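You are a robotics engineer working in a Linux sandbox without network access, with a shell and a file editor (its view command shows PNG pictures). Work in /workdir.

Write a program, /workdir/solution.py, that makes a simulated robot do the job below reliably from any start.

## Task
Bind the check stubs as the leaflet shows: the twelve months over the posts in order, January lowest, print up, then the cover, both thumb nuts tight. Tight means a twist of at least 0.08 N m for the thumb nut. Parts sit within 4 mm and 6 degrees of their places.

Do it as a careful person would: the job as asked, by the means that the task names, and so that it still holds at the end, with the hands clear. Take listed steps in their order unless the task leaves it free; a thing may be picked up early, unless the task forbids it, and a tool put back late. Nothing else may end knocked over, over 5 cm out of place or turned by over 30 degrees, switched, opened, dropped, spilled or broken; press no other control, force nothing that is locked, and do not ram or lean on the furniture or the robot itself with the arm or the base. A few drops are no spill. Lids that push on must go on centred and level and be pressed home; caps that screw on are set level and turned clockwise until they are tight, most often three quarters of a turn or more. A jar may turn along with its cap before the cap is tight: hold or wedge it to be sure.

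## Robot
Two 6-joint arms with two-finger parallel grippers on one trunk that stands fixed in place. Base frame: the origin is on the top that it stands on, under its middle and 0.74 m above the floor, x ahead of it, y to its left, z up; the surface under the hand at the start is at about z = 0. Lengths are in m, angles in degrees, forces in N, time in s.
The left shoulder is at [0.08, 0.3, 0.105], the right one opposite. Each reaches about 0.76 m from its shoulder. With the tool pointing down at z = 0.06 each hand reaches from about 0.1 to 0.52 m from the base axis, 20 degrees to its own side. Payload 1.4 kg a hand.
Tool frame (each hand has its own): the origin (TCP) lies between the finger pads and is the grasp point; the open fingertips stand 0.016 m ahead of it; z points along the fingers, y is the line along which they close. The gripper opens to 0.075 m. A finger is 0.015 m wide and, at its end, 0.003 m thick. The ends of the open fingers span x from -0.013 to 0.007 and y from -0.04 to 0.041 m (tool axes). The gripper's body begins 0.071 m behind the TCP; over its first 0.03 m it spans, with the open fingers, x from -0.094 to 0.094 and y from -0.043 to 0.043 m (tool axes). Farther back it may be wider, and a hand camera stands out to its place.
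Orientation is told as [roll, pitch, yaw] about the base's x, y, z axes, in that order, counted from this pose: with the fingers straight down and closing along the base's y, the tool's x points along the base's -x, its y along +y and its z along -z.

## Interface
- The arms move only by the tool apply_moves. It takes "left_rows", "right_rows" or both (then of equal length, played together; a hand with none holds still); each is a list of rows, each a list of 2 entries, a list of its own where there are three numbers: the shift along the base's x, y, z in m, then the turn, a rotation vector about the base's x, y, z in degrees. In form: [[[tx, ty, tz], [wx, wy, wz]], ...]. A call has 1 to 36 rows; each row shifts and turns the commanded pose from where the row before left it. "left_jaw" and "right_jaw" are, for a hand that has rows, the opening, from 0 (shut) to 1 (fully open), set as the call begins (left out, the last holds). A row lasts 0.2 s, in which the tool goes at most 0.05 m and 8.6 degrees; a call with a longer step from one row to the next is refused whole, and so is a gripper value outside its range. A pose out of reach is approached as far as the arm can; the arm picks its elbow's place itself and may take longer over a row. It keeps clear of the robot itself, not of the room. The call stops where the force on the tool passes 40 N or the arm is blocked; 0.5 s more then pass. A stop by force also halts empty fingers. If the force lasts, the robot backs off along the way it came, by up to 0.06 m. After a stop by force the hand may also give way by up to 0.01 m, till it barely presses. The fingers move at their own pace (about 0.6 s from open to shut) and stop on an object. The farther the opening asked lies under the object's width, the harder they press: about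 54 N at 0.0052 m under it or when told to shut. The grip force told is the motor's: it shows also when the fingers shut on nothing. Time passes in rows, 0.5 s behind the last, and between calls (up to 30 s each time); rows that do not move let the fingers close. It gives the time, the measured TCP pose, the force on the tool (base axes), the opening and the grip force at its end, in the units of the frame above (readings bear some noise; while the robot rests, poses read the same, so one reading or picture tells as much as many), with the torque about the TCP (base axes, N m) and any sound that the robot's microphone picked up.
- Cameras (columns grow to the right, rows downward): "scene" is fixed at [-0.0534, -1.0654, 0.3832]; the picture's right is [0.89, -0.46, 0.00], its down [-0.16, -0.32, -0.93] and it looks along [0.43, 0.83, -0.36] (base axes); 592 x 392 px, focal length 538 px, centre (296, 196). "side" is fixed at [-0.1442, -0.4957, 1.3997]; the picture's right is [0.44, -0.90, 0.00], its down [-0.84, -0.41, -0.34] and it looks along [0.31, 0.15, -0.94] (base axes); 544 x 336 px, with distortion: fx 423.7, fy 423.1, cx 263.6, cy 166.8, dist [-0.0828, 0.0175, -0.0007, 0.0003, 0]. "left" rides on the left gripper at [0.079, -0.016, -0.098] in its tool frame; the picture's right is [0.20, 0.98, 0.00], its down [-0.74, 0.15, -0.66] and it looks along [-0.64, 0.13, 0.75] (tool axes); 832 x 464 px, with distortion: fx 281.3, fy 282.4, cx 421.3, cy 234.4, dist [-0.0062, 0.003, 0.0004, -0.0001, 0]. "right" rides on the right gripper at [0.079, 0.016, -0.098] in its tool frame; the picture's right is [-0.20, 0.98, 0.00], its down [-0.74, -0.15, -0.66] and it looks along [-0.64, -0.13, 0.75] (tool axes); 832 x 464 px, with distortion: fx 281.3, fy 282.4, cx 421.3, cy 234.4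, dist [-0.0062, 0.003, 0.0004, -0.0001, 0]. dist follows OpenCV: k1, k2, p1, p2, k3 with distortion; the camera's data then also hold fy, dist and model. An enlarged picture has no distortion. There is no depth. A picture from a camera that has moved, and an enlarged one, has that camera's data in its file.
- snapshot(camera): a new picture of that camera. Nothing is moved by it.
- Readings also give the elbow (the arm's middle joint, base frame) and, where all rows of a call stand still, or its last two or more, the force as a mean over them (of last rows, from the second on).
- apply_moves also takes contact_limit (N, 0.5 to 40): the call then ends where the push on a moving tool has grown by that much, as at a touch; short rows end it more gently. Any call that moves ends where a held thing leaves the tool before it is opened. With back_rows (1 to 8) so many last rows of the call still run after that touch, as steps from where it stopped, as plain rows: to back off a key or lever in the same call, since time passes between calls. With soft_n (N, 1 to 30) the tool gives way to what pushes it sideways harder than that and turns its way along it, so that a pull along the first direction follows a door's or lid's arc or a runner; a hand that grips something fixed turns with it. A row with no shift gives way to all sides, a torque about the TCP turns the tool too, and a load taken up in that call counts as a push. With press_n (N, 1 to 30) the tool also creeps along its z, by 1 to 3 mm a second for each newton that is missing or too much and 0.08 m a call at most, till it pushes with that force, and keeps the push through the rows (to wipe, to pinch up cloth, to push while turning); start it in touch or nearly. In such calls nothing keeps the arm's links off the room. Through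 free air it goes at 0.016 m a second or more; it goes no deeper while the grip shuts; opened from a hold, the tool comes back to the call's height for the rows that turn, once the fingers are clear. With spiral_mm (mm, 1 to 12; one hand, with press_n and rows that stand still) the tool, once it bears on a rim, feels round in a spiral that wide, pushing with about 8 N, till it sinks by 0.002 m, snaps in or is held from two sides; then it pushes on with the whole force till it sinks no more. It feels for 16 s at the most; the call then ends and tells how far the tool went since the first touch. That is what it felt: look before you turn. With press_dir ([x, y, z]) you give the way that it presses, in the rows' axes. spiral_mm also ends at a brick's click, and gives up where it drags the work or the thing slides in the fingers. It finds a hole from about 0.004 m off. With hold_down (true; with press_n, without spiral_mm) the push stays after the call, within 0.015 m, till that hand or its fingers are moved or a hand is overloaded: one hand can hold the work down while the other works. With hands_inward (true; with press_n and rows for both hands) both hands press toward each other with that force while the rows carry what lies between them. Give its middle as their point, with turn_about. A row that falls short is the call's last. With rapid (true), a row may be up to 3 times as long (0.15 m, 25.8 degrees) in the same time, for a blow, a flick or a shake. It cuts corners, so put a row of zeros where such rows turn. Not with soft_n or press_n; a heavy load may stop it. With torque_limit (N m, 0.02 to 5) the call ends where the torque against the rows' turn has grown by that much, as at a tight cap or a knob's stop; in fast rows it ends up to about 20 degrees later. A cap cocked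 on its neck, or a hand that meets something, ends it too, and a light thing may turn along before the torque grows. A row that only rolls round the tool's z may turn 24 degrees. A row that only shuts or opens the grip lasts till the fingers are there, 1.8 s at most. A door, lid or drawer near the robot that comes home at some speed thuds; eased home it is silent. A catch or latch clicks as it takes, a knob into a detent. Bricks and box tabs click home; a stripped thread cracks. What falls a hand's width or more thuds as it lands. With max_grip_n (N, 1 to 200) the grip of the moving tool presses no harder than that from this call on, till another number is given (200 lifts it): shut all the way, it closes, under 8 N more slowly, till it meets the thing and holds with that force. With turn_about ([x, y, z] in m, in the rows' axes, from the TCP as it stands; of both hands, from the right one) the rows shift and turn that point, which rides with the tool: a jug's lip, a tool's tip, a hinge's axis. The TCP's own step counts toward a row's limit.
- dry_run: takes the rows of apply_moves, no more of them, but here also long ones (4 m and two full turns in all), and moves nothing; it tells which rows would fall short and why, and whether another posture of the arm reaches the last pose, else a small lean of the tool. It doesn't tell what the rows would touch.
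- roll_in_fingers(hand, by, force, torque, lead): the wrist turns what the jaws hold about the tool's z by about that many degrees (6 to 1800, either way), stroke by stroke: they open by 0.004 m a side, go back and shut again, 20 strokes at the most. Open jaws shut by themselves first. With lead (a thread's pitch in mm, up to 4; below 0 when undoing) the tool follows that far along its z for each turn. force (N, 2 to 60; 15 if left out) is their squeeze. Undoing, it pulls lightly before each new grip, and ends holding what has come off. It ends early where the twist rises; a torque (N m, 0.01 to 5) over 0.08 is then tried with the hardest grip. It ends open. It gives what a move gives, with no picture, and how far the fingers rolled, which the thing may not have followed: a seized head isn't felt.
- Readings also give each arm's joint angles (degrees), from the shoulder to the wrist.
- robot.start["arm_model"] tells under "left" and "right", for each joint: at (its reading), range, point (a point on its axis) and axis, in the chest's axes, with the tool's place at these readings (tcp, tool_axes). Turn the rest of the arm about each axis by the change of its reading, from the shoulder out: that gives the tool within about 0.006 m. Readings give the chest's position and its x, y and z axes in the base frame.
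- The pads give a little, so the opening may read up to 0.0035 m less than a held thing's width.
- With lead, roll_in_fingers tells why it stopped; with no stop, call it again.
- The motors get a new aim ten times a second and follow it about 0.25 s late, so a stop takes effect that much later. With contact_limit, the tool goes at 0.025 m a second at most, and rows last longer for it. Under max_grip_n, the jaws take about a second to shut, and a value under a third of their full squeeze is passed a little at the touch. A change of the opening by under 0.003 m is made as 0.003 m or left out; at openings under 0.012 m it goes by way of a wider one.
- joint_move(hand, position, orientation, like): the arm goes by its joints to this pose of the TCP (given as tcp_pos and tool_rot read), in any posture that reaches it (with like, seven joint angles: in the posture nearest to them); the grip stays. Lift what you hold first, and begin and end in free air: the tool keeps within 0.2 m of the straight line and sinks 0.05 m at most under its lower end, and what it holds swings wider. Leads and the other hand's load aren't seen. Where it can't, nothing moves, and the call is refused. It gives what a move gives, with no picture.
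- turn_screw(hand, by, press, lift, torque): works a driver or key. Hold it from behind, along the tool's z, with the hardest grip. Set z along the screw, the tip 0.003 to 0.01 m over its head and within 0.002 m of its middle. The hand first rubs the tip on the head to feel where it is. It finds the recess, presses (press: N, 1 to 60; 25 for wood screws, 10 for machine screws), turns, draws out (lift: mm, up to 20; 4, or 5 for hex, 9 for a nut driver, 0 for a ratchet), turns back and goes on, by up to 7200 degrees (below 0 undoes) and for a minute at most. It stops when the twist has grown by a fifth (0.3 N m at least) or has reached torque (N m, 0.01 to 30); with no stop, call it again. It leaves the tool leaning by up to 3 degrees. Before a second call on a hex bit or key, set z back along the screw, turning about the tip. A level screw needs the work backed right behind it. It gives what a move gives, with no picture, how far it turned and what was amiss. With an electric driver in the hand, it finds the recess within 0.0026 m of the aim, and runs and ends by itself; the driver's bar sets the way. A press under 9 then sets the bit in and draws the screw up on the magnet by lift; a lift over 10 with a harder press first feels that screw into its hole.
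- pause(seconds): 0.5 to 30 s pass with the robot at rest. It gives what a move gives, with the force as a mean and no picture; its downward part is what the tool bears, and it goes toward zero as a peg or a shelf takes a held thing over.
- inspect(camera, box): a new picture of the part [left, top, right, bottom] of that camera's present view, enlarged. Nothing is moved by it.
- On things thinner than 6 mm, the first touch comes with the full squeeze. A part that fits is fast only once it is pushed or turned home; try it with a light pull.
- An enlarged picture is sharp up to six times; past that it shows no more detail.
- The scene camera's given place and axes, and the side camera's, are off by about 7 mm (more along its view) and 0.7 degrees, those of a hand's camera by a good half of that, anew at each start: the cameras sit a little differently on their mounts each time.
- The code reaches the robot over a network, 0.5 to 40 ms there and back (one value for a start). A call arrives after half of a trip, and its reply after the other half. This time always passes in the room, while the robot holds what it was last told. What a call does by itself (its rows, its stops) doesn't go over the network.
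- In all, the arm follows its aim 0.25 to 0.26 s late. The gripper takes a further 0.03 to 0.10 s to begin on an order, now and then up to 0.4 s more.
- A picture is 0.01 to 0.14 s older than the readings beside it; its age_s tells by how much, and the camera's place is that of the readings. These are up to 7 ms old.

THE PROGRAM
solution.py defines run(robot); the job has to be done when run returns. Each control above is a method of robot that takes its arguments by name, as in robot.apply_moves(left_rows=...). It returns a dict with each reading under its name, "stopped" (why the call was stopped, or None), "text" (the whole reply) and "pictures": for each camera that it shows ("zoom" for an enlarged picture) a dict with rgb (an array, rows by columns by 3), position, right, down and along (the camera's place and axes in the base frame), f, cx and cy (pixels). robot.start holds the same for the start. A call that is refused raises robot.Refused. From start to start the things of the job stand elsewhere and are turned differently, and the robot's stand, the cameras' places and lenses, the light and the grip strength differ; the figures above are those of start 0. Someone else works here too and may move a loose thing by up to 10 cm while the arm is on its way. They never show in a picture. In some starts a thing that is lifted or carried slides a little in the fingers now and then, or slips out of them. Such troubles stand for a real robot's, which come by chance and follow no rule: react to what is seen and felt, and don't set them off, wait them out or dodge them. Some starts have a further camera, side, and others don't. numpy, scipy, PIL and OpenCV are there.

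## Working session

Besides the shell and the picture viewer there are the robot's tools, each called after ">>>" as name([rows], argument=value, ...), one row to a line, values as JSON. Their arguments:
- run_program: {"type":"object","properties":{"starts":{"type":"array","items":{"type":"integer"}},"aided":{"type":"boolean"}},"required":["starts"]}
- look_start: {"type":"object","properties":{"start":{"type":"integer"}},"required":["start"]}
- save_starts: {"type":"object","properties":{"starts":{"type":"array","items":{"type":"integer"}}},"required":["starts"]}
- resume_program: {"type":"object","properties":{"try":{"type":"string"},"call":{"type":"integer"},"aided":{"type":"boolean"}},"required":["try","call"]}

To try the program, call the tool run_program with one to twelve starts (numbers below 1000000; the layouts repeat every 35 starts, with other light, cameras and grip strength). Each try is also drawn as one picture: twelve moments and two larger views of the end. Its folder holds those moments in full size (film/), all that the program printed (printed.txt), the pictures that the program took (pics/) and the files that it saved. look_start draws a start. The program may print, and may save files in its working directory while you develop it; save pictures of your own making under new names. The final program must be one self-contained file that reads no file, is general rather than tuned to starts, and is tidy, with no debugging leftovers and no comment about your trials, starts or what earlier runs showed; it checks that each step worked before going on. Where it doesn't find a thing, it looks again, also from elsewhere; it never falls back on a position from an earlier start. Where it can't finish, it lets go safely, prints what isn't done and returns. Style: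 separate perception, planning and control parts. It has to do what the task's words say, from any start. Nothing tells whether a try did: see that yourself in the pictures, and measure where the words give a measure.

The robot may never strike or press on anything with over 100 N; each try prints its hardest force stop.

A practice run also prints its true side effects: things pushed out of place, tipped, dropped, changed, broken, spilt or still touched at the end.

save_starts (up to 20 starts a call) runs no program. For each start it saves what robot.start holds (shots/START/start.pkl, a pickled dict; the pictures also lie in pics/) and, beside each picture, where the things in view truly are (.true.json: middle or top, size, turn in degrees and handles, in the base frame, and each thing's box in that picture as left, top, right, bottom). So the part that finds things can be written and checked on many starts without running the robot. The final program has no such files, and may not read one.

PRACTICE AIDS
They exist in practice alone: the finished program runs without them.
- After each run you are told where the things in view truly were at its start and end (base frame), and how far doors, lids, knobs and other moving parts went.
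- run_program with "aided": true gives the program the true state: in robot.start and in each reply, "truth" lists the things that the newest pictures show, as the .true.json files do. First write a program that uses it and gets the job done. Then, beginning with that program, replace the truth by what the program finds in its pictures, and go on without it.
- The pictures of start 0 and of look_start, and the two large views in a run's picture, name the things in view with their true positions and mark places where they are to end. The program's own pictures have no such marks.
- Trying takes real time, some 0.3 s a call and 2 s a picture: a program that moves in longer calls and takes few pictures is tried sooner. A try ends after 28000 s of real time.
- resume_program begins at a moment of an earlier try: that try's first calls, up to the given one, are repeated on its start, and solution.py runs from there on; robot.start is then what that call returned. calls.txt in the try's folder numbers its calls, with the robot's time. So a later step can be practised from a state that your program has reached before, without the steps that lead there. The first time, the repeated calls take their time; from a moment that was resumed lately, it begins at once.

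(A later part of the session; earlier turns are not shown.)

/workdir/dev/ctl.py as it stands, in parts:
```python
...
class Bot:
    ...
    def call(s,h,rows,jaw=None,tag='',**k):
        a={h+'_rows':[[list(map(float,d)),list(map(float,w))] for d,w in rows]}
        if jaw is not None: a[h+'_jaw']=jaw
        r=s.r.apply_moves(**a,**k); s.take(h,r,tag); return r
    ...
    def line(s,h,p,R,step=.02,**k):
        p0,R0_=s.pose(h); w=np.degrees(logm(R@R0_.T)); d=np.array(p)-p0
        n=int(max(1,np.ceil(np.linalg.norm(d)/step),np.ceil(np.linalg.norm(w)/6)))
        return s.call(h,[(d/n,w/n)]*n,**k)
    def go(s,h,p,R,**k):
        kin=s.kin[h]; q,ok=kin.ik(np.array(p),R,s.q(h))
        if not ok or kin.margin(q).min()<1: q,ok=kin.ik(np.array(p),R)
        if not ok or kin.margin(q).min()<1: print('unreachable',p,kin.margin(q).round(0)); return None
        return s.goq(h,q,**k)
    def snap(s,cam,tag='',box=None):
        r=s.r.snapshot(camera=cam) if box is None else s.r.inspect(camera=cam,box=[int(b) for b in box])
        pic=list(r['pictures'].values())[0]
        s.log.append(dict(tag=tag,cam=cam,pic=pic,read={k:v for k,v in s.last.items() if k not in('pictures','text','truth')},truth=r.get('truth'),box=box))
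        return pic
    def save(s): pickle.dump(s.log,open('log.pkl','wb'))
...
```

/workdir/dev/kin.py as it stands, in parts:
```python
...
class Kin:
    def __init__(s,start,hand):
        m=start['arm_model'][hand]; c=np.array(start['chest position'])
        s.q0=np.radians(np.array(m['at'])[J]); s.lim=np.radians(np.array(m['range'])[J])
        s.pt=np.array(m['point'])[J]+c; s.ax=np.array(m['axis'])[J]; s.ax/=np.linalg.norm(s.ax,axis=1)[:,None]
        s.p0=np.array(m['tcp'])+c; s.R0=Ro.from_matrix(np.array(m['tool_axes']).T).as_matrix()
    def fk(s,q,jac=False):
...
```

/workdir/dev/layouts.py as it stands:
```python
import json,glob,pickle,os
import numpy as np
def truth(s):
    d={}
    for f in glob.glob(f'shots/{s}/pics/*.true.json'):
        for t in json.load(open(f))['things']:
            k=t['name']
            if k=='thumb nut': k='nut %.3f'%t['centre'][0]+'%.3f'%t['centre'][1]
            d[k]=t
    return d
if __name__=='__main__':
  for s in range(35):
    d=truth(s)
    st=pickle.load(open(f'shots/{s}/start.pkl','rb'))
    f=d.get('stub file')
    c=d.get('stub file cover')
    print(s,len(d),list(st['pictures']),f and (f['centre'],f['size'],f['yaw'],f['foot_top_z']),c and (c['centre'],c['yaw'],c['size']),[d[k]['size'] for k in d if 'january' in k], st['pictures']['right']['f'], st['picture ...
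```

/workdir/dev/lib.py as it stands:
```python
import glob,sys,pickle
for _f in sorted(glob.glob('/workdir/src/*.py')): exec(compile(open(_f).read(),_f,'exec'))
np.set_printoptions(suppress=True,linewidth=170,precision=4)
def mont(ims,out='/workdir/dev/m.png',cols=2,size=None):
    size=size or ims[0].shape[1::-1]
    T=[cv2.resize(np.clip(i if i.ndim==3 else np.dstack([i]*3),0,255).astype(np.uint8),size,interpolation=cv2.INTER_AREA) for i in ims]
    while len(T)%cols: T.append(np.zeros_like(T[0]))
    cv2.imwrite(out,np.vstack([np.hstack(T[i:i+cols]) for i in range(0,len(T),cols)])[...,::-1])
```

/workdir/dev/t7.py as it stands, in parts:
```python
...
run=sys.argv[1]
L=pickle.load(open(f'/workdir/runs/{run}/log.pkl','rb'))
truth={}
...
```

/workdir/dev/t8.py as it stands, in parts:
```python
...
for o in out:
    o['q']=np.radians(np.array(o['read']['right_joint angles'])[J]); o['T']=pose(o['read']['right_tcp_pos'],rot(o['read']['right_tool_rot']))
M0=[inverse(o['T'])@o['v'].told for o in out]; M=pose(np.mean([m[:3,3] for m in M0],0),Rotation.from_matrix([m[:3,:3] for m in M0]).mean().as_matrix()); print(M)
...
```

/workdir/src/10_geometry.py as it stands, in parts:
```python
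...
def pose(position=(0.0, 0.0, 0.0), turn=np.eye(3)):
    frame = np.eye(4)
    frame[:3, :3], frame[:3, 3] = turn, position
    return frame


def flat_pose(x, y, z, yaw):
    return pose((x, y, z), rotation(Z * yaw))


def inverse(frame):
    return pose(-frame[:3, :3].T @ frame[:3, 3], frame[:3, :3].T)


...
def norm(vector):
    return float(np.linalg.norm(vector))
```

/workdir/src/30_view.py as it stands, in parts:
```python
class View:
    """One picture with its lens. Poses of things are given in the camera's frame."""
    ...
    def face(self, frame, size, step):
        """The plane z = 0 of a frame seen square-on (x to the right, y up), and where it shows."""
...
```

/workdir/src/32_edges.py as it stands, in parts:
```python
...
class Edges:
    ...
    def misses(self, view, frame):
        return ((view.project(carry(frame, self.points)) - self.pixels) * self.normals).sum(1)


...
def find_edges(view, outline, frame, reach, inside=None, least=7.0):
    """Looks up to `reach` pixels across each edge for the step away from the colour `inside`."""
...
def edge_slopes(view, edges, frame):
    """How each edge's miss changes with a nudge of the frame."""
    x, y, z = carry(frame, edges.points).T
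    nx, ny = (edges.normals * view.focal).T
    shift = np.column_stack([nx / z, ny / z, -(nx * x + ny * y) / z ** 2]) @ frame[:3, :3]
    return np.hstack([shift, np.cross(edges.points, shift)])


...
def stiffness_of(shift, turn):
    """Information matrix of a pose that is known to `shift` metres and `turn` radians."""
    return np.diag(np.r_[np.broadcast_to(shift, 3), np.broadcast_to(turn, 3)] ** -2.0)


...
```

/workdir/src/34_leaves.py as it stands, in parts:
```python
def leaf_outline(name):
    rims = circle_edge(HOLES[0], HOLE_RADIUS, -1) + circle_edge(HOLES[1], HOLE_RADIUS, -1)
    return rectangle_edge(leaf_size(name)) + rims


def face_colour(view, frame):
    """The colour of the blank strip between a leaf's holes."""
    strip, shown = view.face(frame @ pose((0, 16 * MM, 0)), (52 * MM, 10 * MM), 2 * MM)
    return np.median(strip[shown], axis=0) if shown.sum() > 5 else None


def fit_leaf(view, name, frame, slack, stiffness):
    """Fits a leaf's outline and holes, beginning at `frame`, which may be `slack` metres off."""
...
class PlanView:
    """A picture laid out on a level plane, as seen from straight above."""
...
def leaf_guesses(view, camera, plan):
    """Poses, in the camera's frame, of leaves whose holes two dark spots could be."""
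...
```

```bash
cd /workdir; cat > src/20_kinematics.py <<'E'
# ---------------------------------------------------------------- the arms' kinematics

TOOL_DOWN = np.diag([-1.0, 1.0, -1.0])
JOINTS = [0, 1, 3, 4, 5, 6]


def turns(axis, angle):
    """Rotation matrices about the x, y or z axis (0, 1, 2) for an array of angles."""
    angle = np.asarray(angle, float)
    matrix = np.zeros(angle.shape + (3, 3))
    first, second = (axis + 1) % 3, (axis + 2) % 3
    matrix[..., axis, axis] = 1
    matrix[..., first, first] = matrix[..., second, second] = np.cos(angle)
    matrix[..., second, first] = np.sin(angle)
    matrix[..., first, second] = -np.sin(angle)
    return matrix


def read_pose(reply, hand):
    turn = Rotation.from_euler("xyz", reply[hand + "_tool_rot"], degrees=True).as_matrix()
    return pose(reply[hand + "_tcp_pos"], turn @ TOOL_DOWN)


class Linkage:
    """Closed-form kinematics of an arm: a turret, three pitch joints, a side joint and a roll joint.

    Both arms use the same signs; the side joint counts from its middle. All works on arrays of poses.
    """

    def __init__(self, start, hand):
        model = start["arm_model"][hand]
        at = np.radians(model["at"])[JOINTS]
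        points = np.array(model["point"])[JOINTS] + start["chest position"]
        axes, tool = np.array(model["axis"])[JOINTS], np.array(model["tool_axes"]).T
        self.limits = np.radians(model["range"])[JOINTS]
        self.limits[0] = np.sort(self.limits[0] * np.sign(axes[0, 2]))
        self.limits[4] -= math.pi / 2
        self.foot = np.r_[points[0, :2], 0.0]
        self.shoulder = np.array([norm(points[1, :2] - points[0, :2]), 0.0, points[1, 2]])
        wrist = points[4] + axes[4] * (axes[4] @ (points[5] - points[4]))
        forearm = points[3] - points[2]
        self.lengths = np.array([norm(points[2] - points[1]), norm(forearm), norm(wrist - points[3])])
        self.crank = math.atan2(norm(forearm[:2]), forearm[2]) - at[1] - at[2]
        self.hand = tool.T @ (np.add(model["tcp"], start["chest position"]) - wrist)

    def skeleton(self, q):
        """Shoulder, elbow, forearm's end and wrist, and the tool's pose."""
        q = np.asarray(q, float)
        turret = turns(2, q[..., 0])
        slopes = np.cumsum(q[..., 1:4], -1) + [0.0, self.crank, 0.0]
        links = np.stack([np.sin(slopes), 0 * slopes, np.cos(slopes)], -1) * self.lengths[:, None]
        chain = self.shoulder + np.concatenate([0 * links[..., :1, :], np.cumsum(links, -2)], -2)
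        chain = self.foot + chain @ np.swapaxes(turret, -1, -2)
        tool = np.zeros(q.shape[:-1] + (4, 4))
        tool[..., :3, :3] = (turret @ turns(1, slopes[..., 2] - math.pi) @ turns(0, -q[..., 4])
                             @ turns(2, -q[..., 5]) @ TOOL_DOWN)
        tool[..., :3, 3] = chain[..., 3, :] + tool[..., :3, :3] @ self.hand
        tool[..., 3, 3] = 1
        return chain, tool

    def forward(self, q):
        return self.skeleton(q)[1]

    def joints(self, tool):
        """Joint angles for a pose of the tool; not a number where the arm is too short."""
        wrist = tool[..., :3, 3] - tool[..., :3, :3] @ self.hand - self.foot
        turret = np.arctan2(wrist[..., 1], wrist[..., 0])
        rest = turns(2, -turret) @ tool[..., :3, :3] @ TOOL_DOWN
        pitch = np.arctan2(rest[..., 0, 2], rest[..., 2, 2]) + math.pi
        side = np.arcsin(np.clip(rest[..., 1, 2], -1, 1))
        roll = -np.arctan2(rest[..., 1, 0], rest[..., 1, 1])
        out = np.hypot(wrist[..., 0], wrist[..., 1]) - self.shoulder[0] - self.lengths[2] * np.sin(pitch)
        up = wrist[..., 2] - self.shoulder[2] - self.lengths[2] * np.cos(pitch)
        upper, fore = self.lengths[:2]
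        cosine = (out ** 2 + up ** 2 - upper ** 2 - fore ** 2) / (2 * upper * fore)
        bend = np.arccos(np.where(np.abs(cosine) < 1, cosine, np.nan))
        shoulder = np.arctan2(out, up) - np.arctan2(fore * np.sin(bend), upper + fore * np.cos(bend))
        elbow = bend - self.crank
        return np.stack([turret, shoulder, elbow, pitch - shoulder - elbow, side, roll], -1)

    def margin(self, q):
        """The least angle that is left to a joint's end (or to a stretched elbow)."""
        room = np.minimum(q - self.limits[:, 0], self.limits[:, 1] - q).min(-1)
        return np.nan_to_num(np.minimum(room, q[..., 2] + self.crank - 12 * DEG), nan=-math.pi)
E
cat > dev/t11.py <<'E'
from lib import *
import os; os.chdir('/workdir')
from layouts import truth
st=pickle.load(open('/workdir/shots/13/start.pkl','rb'))
LK={h:Linkage(st,h) for h in('left','right')}
k=LK['right']; print(k.lengths,k.crank/DEG,k.hand,k.shoulder,LK['left'].hand,LK['left'].limits[0]/DEG)
L=pickle.load(open('/workdir/runs/005_start13/log.pkl','rb'))
for l in L[:3]: T=read_pose(l['read'],'right'); q=k.joints(T); print(q/DEG,l['read']['right_joint angles'],np.abs(k.forward(q)-T).max())
print(LK['left'].joints(read_pose(st,'left'))/DEG,st['left_joint angles'])
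def grip(s,al,roll=0,u=0): # tool in leaf frame
    R=turns(0,roll)@turns(2,0 if s>0 else math.pi)@turns(1,al)@TOOL_DOWN
    return pose(np.array([u,0,-.008])-R@[0,0,.016],R)
AL=np.arange(-45,31,5)
for s in range(35):
    d=truth(s); f=d['stub file']; F=flat_pose(*f['centre'][:2],.155+.008+.010,f['yaw']*DEG)
    opts=[]; txt=[]
    for h in LK:
        for sd in(1,-1):
            ok=[a for a in AL if max(LK[h].margin(LK[h].joints(F@pose((0,.014,-.01),turns(0,r*DEG))@pose((0,-.014,.01))@grip(sd,a*DEG))) for r in(-4,0,4))>2*DEG and LK[h].margin(LK[h].joints(F@pose((0,0,-.08))@grip(sd,a*DEG)))>2*DEG]
            opts+=[(h,sd,a) for a in ok]
            if ok: txt.append(f'{h[0]}{sd:+d}[{min(ok)},{max(ok)}]')
    ind=[];no=[]
    for n,t in d.items():
        if 'pad' not in n and 'cover' not in n: continue
        P=flat_pose(*t['centre'][:2],.016,t['yaw']*DEG)
        can=lambda h,sd,a: min(LK[h].margin(LK[h].joints(pose((0,0,z))@P@grip(sd,a*DEG))) for z in(0,.03))>2*DEG
        if not any(can(*o) for o in opts if o[2]>=-30):
            (ind if any(can(h,sd,a) for h in LK for sd in(1,-1) for a in AL) else no).append(n[:3])
    print(s,' '.join(txt),'| regrasp:',' '.join(ind),'| NONE:' if no else '',*no)
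E
cd dev; python3 t11.py
```

```text
[0.264  0.2522 0.074 ] -13.760234888321994 [ 0.0441 -0.      0.1663] [0.02  0.    0.105] [0.044  0.     0.1663] [-173.  148.]
[  0.0063  15.6425  54.2941  84.5627 -39.8361  89.5787] [0.1, 15.7, 0.0, 54.2, 84.6, 50.2, 89.6] 4.440892098500626e-16
[ 29.6729  -0.7801  60.9805  83.5148 -40.3036 109.9657] [29.7, -0.7, 0.0, 60.8, 83.6, 49.7, 109.9] 2.7755575615628914e-16
[-24.2533 -20.3459  85.0485  83.5211 -39.366  111.2501] [-24.3, -20.4, 0.0, 85.1, 83.5, 50.6, 111.2] 3.3306690738754696e-16
[-0.4065 25.7634 74.9044 80.3308  0.2071 -0.4065] [0.4, 25.8, 0.0, 74.8, 80.4, 89.8, 0.3]
0 r-1[0,0] | regrasp: aug sep nov 
1 l+1[-45,-15] r-1[-45,-10] | regrasp: nov 
2 l+1[-45,-30] r+1[0,30] r-1[-45,0] | regrasp: nov 
3 l+1[-45,-20] r+1[20,30] r-1[-45,-5] | regrasp: may jun 
4 l+1[-45,-25] r+1[15,30] r-1[-45,-5] | regrasp: nov 
5 l+1[-45,0] l-1[0,30] r-1[-45,-35] | regrasp: mar aug 
6 l+1[-45,-30] r+1[0,30] r-1[-45,0] | regrasp:  
7 l+1[-45,-25] r+1[15,30] r-1[-45,-5] | regrasp: jun 
8 l+1[-45,-15] r-1[-45,-10] | regrasp: nov 
9 l+1[-45,-15] r-1[-45,-10] | regrasp: jun 
10 l+1[-45,-20] r+1[15,30] r-1[-45,-5] | regrasp:  
11 l+1[-45,0] l-1[0,30] r-1[-45,-35] | regrasp: aug 
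12 l+1[-45,-25] r+1[15,30] r-1[-45,-5] | regrasp:  
13 l+1[-45,-25] r+1[15,30] r-1[-45,-5] | regrasp:  
14 l+1[-45,-15] r-1[-45,-10] | regrasp: may nov 
15 l-1[-45,-5] | regrasp: jan mar jun aug sep dec 
16 l+1[-40,0] l-1[0,30] r-1[-45,-35] | regrasp:  
17 l+1[-45,0] l-1[0,30] r-1[-45,-35] | regrasp:  
18 l+1[-45,-15] r-1[-45,-10] | regrasp: may 
19 l+1[-45,-30] r+1[0,30] r-1[-45,0] | regrasp: nov 
20 l+1[-45,-20] r+1[25,30] r-1[-45,-5] | regrasp: jun oct 
21 l-1[-45,-30] r+1[0,30] r-1[-45,0] | regrasp:  
22 l+1[-45,0] l-1[0,30] r-1[-45,-35] | regrasp: aug 
23 l+1[-45,0] l-1[0,30] r-1[-45,-35] | regrasp: aug 
24 r+1[-5,30] r-1[-35,5] | regrasp:  
25 l+1[-45,-25] r+1[15,30] r-1[-45,-5] | regrasp:  
26 l+1[-45,-15] r-1[-45,-10] | regrasp: jun oct 
27 l+1[-45,-15] r+1[30,30] r-1[-45,-10] | regrasp:  
28 l+1[-45,-25] r+1[15,30] r-1[-45,-5] | regrasp: may 
29 l+1[-45,-15] r-1[-45,-10] | regrasp: nov 
30 l+1[-45,-15] r-1[-45,-10] | regrasp: stu 
31 l+1[-45,0] l-1[0,30] r-1[-45,-35] | regrasp: aug 
32 l+1[-45,-30] r+1[0,30] r-1[-45,0] | regrasp:  
33 l+1[-45,-30] r+1[0,30] r-1[-45,0] | regrasp: jun 
34 l+1[-45,-30] r+1[0,30] r-1[-45,0] | regrasp: jun nov 
```

```bash
cd /workdir; cat > dev/t12.py <<'E'
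from lib import *
L=pickle.load(open('/workdir/runs/006_start48/log.pkl','rb'))
D,M,P=pickle.load(open('/workdir/dev/ba_006_start48.pkl','rb'))
F=flat_pose(.32,-.095,.006,-math.pi/2); ims=[]; side=[]
for o in D[:19]:
    l=[l for l in L if np.allclose(l['pic']['position'],o['told'][:3,3])][0]; v=View(l['pic']); G=inverse(o['C'])@F
    im,sh=v.face(G@pose((0,0,.012)),(.16,.1),.4*MM); c=inverse(G)[:3,3]
    im2,sh2=v.face(G@pose((0,.014,.08),turns(0,math.pi/2)),(.16,.18),.4*MM)
    if sh.mean()>.95 and abs(c[1]-.014)>.05:
        im=im.copy(); cv2.rectangle(im,(38,31),(362,218),(255,0,0),1); im2=im2.copy()
        for x in(112,287): cv2.line(im2,(x,20),(x,52),(255,0,0),1); cv2.line(im2,(x-20,395),(x+20,395),(255,0,0),1)
        cv2.putText(im,str((c*1e3).round()),(2,14),0,.5,(255,255,255)); ims.append(np.vstack([im,im2])*1.4)
print(len(ims)); mont(ims[:4],cols=4)
E
cd dev; python3 t12.py
```

```text
11
```

View /workdir/dev/m.png

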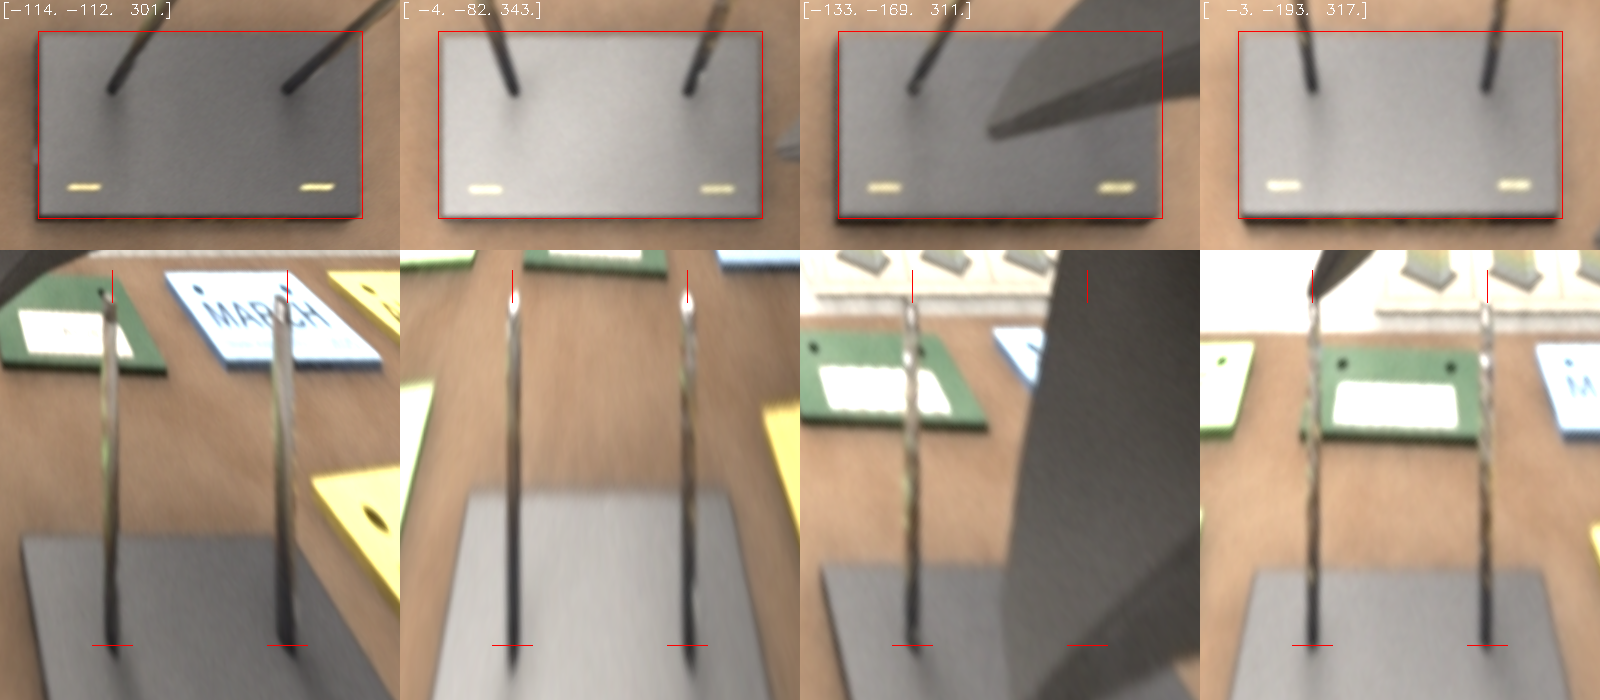

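```bash
cd /workdir; cat > dev/t13.py <<'E'
from lib import *
for run in('005_start13','006_start48'):
  L=pickle.load(open(f'/workdir/runs/{run}/log.pkl','rb'))
  for gam in(1,1.6,2.2):
    out=[]
    for l in [l for l in L if l['cam']=='right' and not l['box']][:10]:
        v=View(l['pic']); plan=PlanView(v,v.told,.016); G=list(leaf_guesses(v,v.told,plan))
        for g in G:
            v.rgb=np.asarray(l['pic']['rgb'],np.float32); f=fit_leaf(v,'JANUARY',g,4*MM,stiffness_of(.02,.1))
            if f.support<.97: continue
            v.rgb=(255*(v.rgb/255)**gam).astype(np.float32)
            e=find_edges(v,leaf_outline('MAY'),f.frame,1.5,face_colour(v,f.frame)); r=e.misses(v,f.frame); ok=np.abs(r)<.8
            S=np.c_[edge_slopes(v,e,f.frame),np.ones(len(r))][ok]; x=np.linalg.lstsq(S,-r[ok],rcond=None)[0]; out.append((x[6],(S@x+r[ok]).std()))
    print(run,gam,np.mean(out,0),np.std(out,0))
E
cd dev; python3 t13.py; cd ..; cat > solution.py <<'E'
import sys,io,contextlib; sys.path.insert(0,'/workdir/dev')
from ctl import *
def run(robot):
  with contextlib.redirect_stdout(io.StringIO()):
    b=Bot(robot); z=[(np.zeros(3),np.zeros(3))]*4
    for h,y in(('right',-.6),('left',.45)):
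        b.go(h,[.3,y*.8,.15],tool(0,0)); b.go(h,[.2,y,.12],tool(-70 if y<0 else 60,0))
        for w in(1,.7,.4,.15):
            b.call(h,z,jaw=w); b.call(h,z); b.snap(h,'w'); b.snap(h,'wz',[280,140,600,318])
    b.save()
E
```

```text
005_start13 1 [0.2558 0.0973] [0.057  0.0159]
005_start13 1.6 [0.136  0.0868] [0.0438 0.015 ]
005_start13 2.2 [0.0433 0.0849] [0.0419 0.0143]
006_start48 1 [0.2979 0.0975] [0.0681 0.0177]
006_start48 1.6 [0.1959 0.0923] [0.0566 0.0179]
006_start48 2.2 [0.0982 0.0917] [0.0661 0.0171]
```

>>> run_program(starts=[13])

```text
start 13: the program ran to its end; ended at 31 s after 36 calls; force stops 0; side effects: none; picture: runs/007_start13/film.png
truly, at the start (base frame, m): stub file middle [0.32, -0.095, 0.081], turned -90.0 degrees; january stub pad middle [0.35, -0.378, 0.011], turned -88.0 degrees; february stub pad middle [0.234, -0.277, 0.011], turned -10.0 degrees; march stub pad middle [0.445, -0.242, 0.011], turned -90.0 degrees; april stub pad middle [0.35, 0.052, 0.011], turned -86.0 degrees; may stub pad middle [0.115, 0.148, 0.005], turned -83.0 degrees; june stub pad middle [0.445, 0.052, 0.011], turned -88.0 degrees; july stub pad middle [0.215, -0.384, 0.011], turned 95.0 degrees; august stub pad middle [0.445, -0.378, 0.011], turned -90.0 degrees; september stub pad middle [0.35, -0.242, 0.011], turned -86.0 degrees; october stub pad middle [0.242, 0.13, 0.011], turned -113.0 degrees; november stub pad middle [0.445, 0.188, 0.011], turned -88.0 degrees; december stub pad middle [0.35, 0.188, 0.011], turned -93.0 degrees; stub file cover middle [0.445, -0.095, 0.01], turned -92.0 degrees; thumb nut middle [0.211, -0.172, 0.013], turned -175.0 degrees; thumb nut middle [0.247, -0.157, 0.013], turned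 -102.0 degrees
truly, at the end (base frame, m): stub file middle [0.32, -0.095, 0.081], turned -90.0 degrees; january stub pad middle [0.35, -0.378, 0.011], turned -88.0 degrees; february stub pad middle [0.234, -0.277, 0.011], turned -10.0 degrees; march stub pad middle [0.445, -0.242, 0.011], turned -90.0 degrees; april stub pad middle [0.35, 0.052, 0.011], turned -86.0 degrees; may stub pad middle [0.115, 0.148, 0.005], turned -83.0 degrees; june stub pad middle [0.445, 0.052, 0.011], turned -88.0 degrees; july stub pad middle [0.215, -0.384, 0.011], turned 95.0 degrees; august stub pad middle [0.445, -0.378, 0.011], turned -90.0 degrees; september stub pad middle [0.35, -0.242, 0.011], turned -86.0 degrees; october stub pad middle [0.242, 0.13, 0.011], turned -113.0 degrees; november stub pad middle [0.445, 0.188, 0.011], turned -88.0 degrees; december stub pad middle [0.35, 0.188, 0.011], turned -93.0 degrees; stub file cover middle [0.445, -0.095, 0.01], turned -92.0 degrees; thumb nut middle [0.211, -0.172, 0.013], turned -175.0 degrees; thumb nut middle [0.247, -0.157, 0.013], turned -102.0 degrees
```

```bash
cd /workdir; ls; ls src dev runs; wc -l src/*.py dev/*.py; cat src/00_head.py src/05_parts.py src/10_geometry.py src/20_kinematics.py
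```

```text
dev
pics
runs
shots
solution.py
src
start0
dev:
__pycache__
ba_006_start48.pkl
ctl.py
draw_layouts.py
kin.py
lay0.png
lay1.png
lay2.png
layouts.py
lib.py
m.png
m1.png
mont.py
obs_006_start48.pkl
sc0.png
sc1.png
sc2.png
sd0.png
sd1.png
sd2.png
t1.py
t10.py
t11.py
t12.py
t13.py
t2.py
t3.py
t4.py
t5.py
t6.py
t7.py
t8.py
t9.py

runs:
002_start1
004_start13
005_start13
006_start48
007_start13

src:
00_head.py
05_parts.py
10_geometry.py
20_kinematics.py
30_view.py
32_edges.py
34_leaves.py
36_print.py
   11 src/00_head.py
   17 src/05_parts.py
   62 src/10_geometry.py
   84 src/20_kinematics.py
   56 src/30_view.py
  139 src/32_edges.py
   84 src/34_leaves.py
   45 src/36_print.py
   48 dev/ctl.py
   26 dev/draw_layouts.py
   52 dev/kin.py
   17 dev/layouts.py
    8 dev/lib.py
    9 dev/mont.py
   11 dev/t1.py
   30 dev/t10.py
   29 dev/t11.py
   13 dev/t12.py
   14 dev/t13.py
   15 dev/t2.py
   18 dev/t3.py
   29 dev/t4.py
   13 dev/t5.py
   24 dev/t6.py
   22 dev/t7.py
   31 dev/t8.py
   35 dev/t9.py
  942 total
import functools
import math
from dataclasses import dataclass, field

import cv2
import numpy as np
from scipy import ndimage
from scipy.spatial.transform import Rotation

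MM = 0.001
DEG = math.pi / 180
# ---------------------------------------------------------------- the parts

MONTHS = ("JANUARY", "FEBRUARY", "MARCH", "APRIL", "MAY", "JUNE", "JULY", "AUGUST",
          "SEPTEMBER", "OCTOBER", "NOVEMBER", "DECEMBER")
COVER = "COVER"

# A leaf (stub pad or cover) has its frame in the middle of its printed face, x along the print.
PAD_SIZE = np.array([105.0, 52.0, 10.0]) * MM
COVER_SIZE = np.array([109.0, 54.0, 8.0]) * MM
HOLES = np.array([[-35.0, 14.0, 0.0], [35.0, 14.0, 0.0]]) * MM
HOLE_RADIUS = 3.8 * MM
MAT_TOP = 6 * MM
PIXEL_MIDDLE = 0.5


def leaf_size(name):
    return COVER_SIZE if name == COVER else PAD_SIZE
# ---------------------------------------------------------------- geometry

X, Y, Z = np.eye(3)


def skew(v):
    return np.array([[0.0, -v[2], v[1]], [v[2], 0.0, -v[0]], [-v[1], v[0], 0.0]])


def rotation(vector):
    """Rotation matrix of a rotation vector (radians)."""
    return cv2.Rodrigues(np.asarray(vector, float))[0]


def rotation_vector(matrix):
    return Rotation.from_matrix(matrix).as_rotvec()


def pose(position=(0.0, 0.0, 0.0), turn=np.eye(3)):
    frame = np.eye(4)
    frame[:3, :3], frame[:3, 3] = turn, position
    return frame


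def flat_pose(x, y, z, yaw):
    return pose((x, y, z), rotation(Z * yaw))


def inverse(frame):
    return pose(-frame[:3, :3].T @ frame[:3, 3], frame[:3, :3].T)


def carry(frame, points):
    """Points of a frame, expressed in that frame's parent."""
    return np.asarray(points) @ frame[:3, :3].T + frame[:3, 3]


def nudge(frame, step):
    """The frame shifted by step[:3] and turned by step[3:], both in its own axes."""
    return frame @ pose(step[:3], rotation(step[3:]))


def difference(frame, other):
    """The step that nudges frame onto other."""
    between = inverse(frame) @ other
    return np.r_[between[:3, 3], rotation_vector(between[:3, :3])]


def yaw_of(frame):
    return math.atan2(frame[1, 0], frame[0, 0])


def lean_of(frame):
    return math.acos(np.clip(frame[2, 2], -1.0, 1.0))


def wrap(angle):
    return (angle + math.pi) % (2 * math.pi) - math.pi


def norm(vector):
    return float(np.linalg.norm(vector))
# ---------------------------------------------------------------- the arms' kinematics

TOOL_DOWN = np.diag([-1.0, 1.0, -1.0])
JOINTS = [0, 1, 3, 4, 5, 6]


def turns(axis, angle):
    """Rotation matrices about the x, y or z axis (0, 1, 2) for an array of angles."""
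    angle = np.asarray(angle, float)
    matrix = np.zeros(angle.shape + (3, 3))
    first, second = (axis + 1) % 3, (axis + 2) % 3
    matrix[..., axis, axis] = 1
    matrix[..., first, first] = matrix[..., second, second] = np.cos(angle)
    matrix[..., second, first] = np.sin(angle)
    matrix[..., first, second] = -np.sin(angle)
    return matrix


def read_pose(reply, hand):
    turn = Rotation.from_euler("xyz", reply[hand + "_tool_rot"], degrees=True).as_matrix()
    return pose(reply[hand + "_tcp_pos"], turn @ TOOL_DOWN)


class Linkage:
    """Closed-form kinematics of an arm: a turret, three pitch joints, a side joint and a roll joint.

    Both arms use the same signs; the side joint counts from its middle. All works on arrays of poses.
    """

    def __init__(self, start, hand):
        model = start["arm_model"][hand]
        at = np.radians(model["at"])[JOINTS]
        points = np.array(model["point"])[JOINTS] + start["chest position"]
        axes, tool = np.array(model["axis"])[JOINTS], np.array(model["tool_axes"]).T
        self.limits = np.radians(model["range"])[JOINTS]
        self.limits[0] = np.sort(self.limits[0] * np.sign(axes[0, 2]))
        self.limits[4] -= math.pi / 2
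        self.foot = np.r_[points[0, :2], 0.0]
        self.shoulder = np.array([norm(points[1, :2] - points[0, :2]), 0.0, points[1, 2]])
        wrist = points[4] + axes[4] * (axes[4] @ (points[5] - points[4]))
        forearm = points[3] - points[2]
        self.lengths = np.array([norm(points[2] - points[1]), norm(forearm), norm(wrist - points[3])])
        self.crank = math.atan2(norm(forearm[:2]), forearm[2]) - at[1] - at[2]
        self.hand = tool.T @ (np.add(model["tcp"], start["chest position"]) - wrist)

    def skeleton(self, q):
        """Shoulder, elbow, forearm's end and wrist, and the tool's pose."""
        q = np.asarray(q, float)
        turret = turns(2, q[..., 0])
        slopes = np.cumsum(q[..., 1:4], -1) + [0.0, self.crank, 0.0]
        links = np.stack([np.sin(slopes), 0 * slopes, np.cos(slopes)], -1) * self.lengths[:, None]
        chain = self.shoulder + np.concatenate([0 * links[..., :1, :], np.cumsum(links, -2)], -2)
        chain = self.foot + chain @ np.swapaxes(turret, -1, -2)
        tool = np.zeros(q.shape[:-1] + (4, 4))
        tool[..., :3, :3] = (turret @ turns(1, slopes[..., 2] - math.pi) @ turns(0, -q[..., 4])
                             @ turns(2, -q[..., 5]) @ TOOL_DOWN)
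        tool[..., :3, 3] = chain[..., 3, :] + tool[..., :3, :3] @ self.hand
        tool[..., 3, 3] = 1
        return chain, tool

    def forward(self, q):
        return self.skeleton(q)[1]

    def joints(self, tool):
        """Joint angles for a pose of the tool; not a number where the arm is too short."""
        wrist = tool[..., :3, 3] - tool[..., :3, :3] @ self.hand - self.foot
        turret = np.arctan2(wrist[..., 1], wrist[..., 0])
        rest = turns(2, -turret) @ tool[..., :3, :3] @ TOOL_DOWN
        pitch = np.arctan2(rest[..., 0, 2], rest[..., 2, 2]) + math.pi
        side = np.arcsin(np.clip(rest[..., 1, 2], -1, 1))
        roll = -np.arctan2(rest[..., 1, 0], rest[..., 1, 1])
        out = np.hypot(wrist[..., 0], wrist[..., 1]) - self.shoulder[0] - self.lengths[2] * np.sin(pitch)
        up = wrist[..., 2] - self.shoulder[2] - self.lengths[2] * np.cos(pitch)
        upper, fore = self.lengths[:2]
        cosine = (out ** 2 + up ** 2 - upper ** 2 - fore ** 2) / (2 * upper * fore)
        bend = np.arccos(np.where(np.abs(cosine) < 1, cosine, np.nan))
        shoulder = np.arctan2(out, up) - np.arctan2(fore * np.sin(bend), upper + fore * np.cos(bend))
        elbow = bend - self.crank
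        return np.stack([turret, shoulder, elbow, pitch - shoulder - elbow, side, roll], -1)

    def margin(self, q):
        """The least angle that is left to a joint's end (or to a stretched elbow)."""
        room = np.minimum(q - self.limits[:, 0], self.limits[:, 1] - q).min(-1)
        return np.nan_to_num(np.minimum(room, q[..., 2] + self.crank - 12 * DEG), nan=-math.pi)
```

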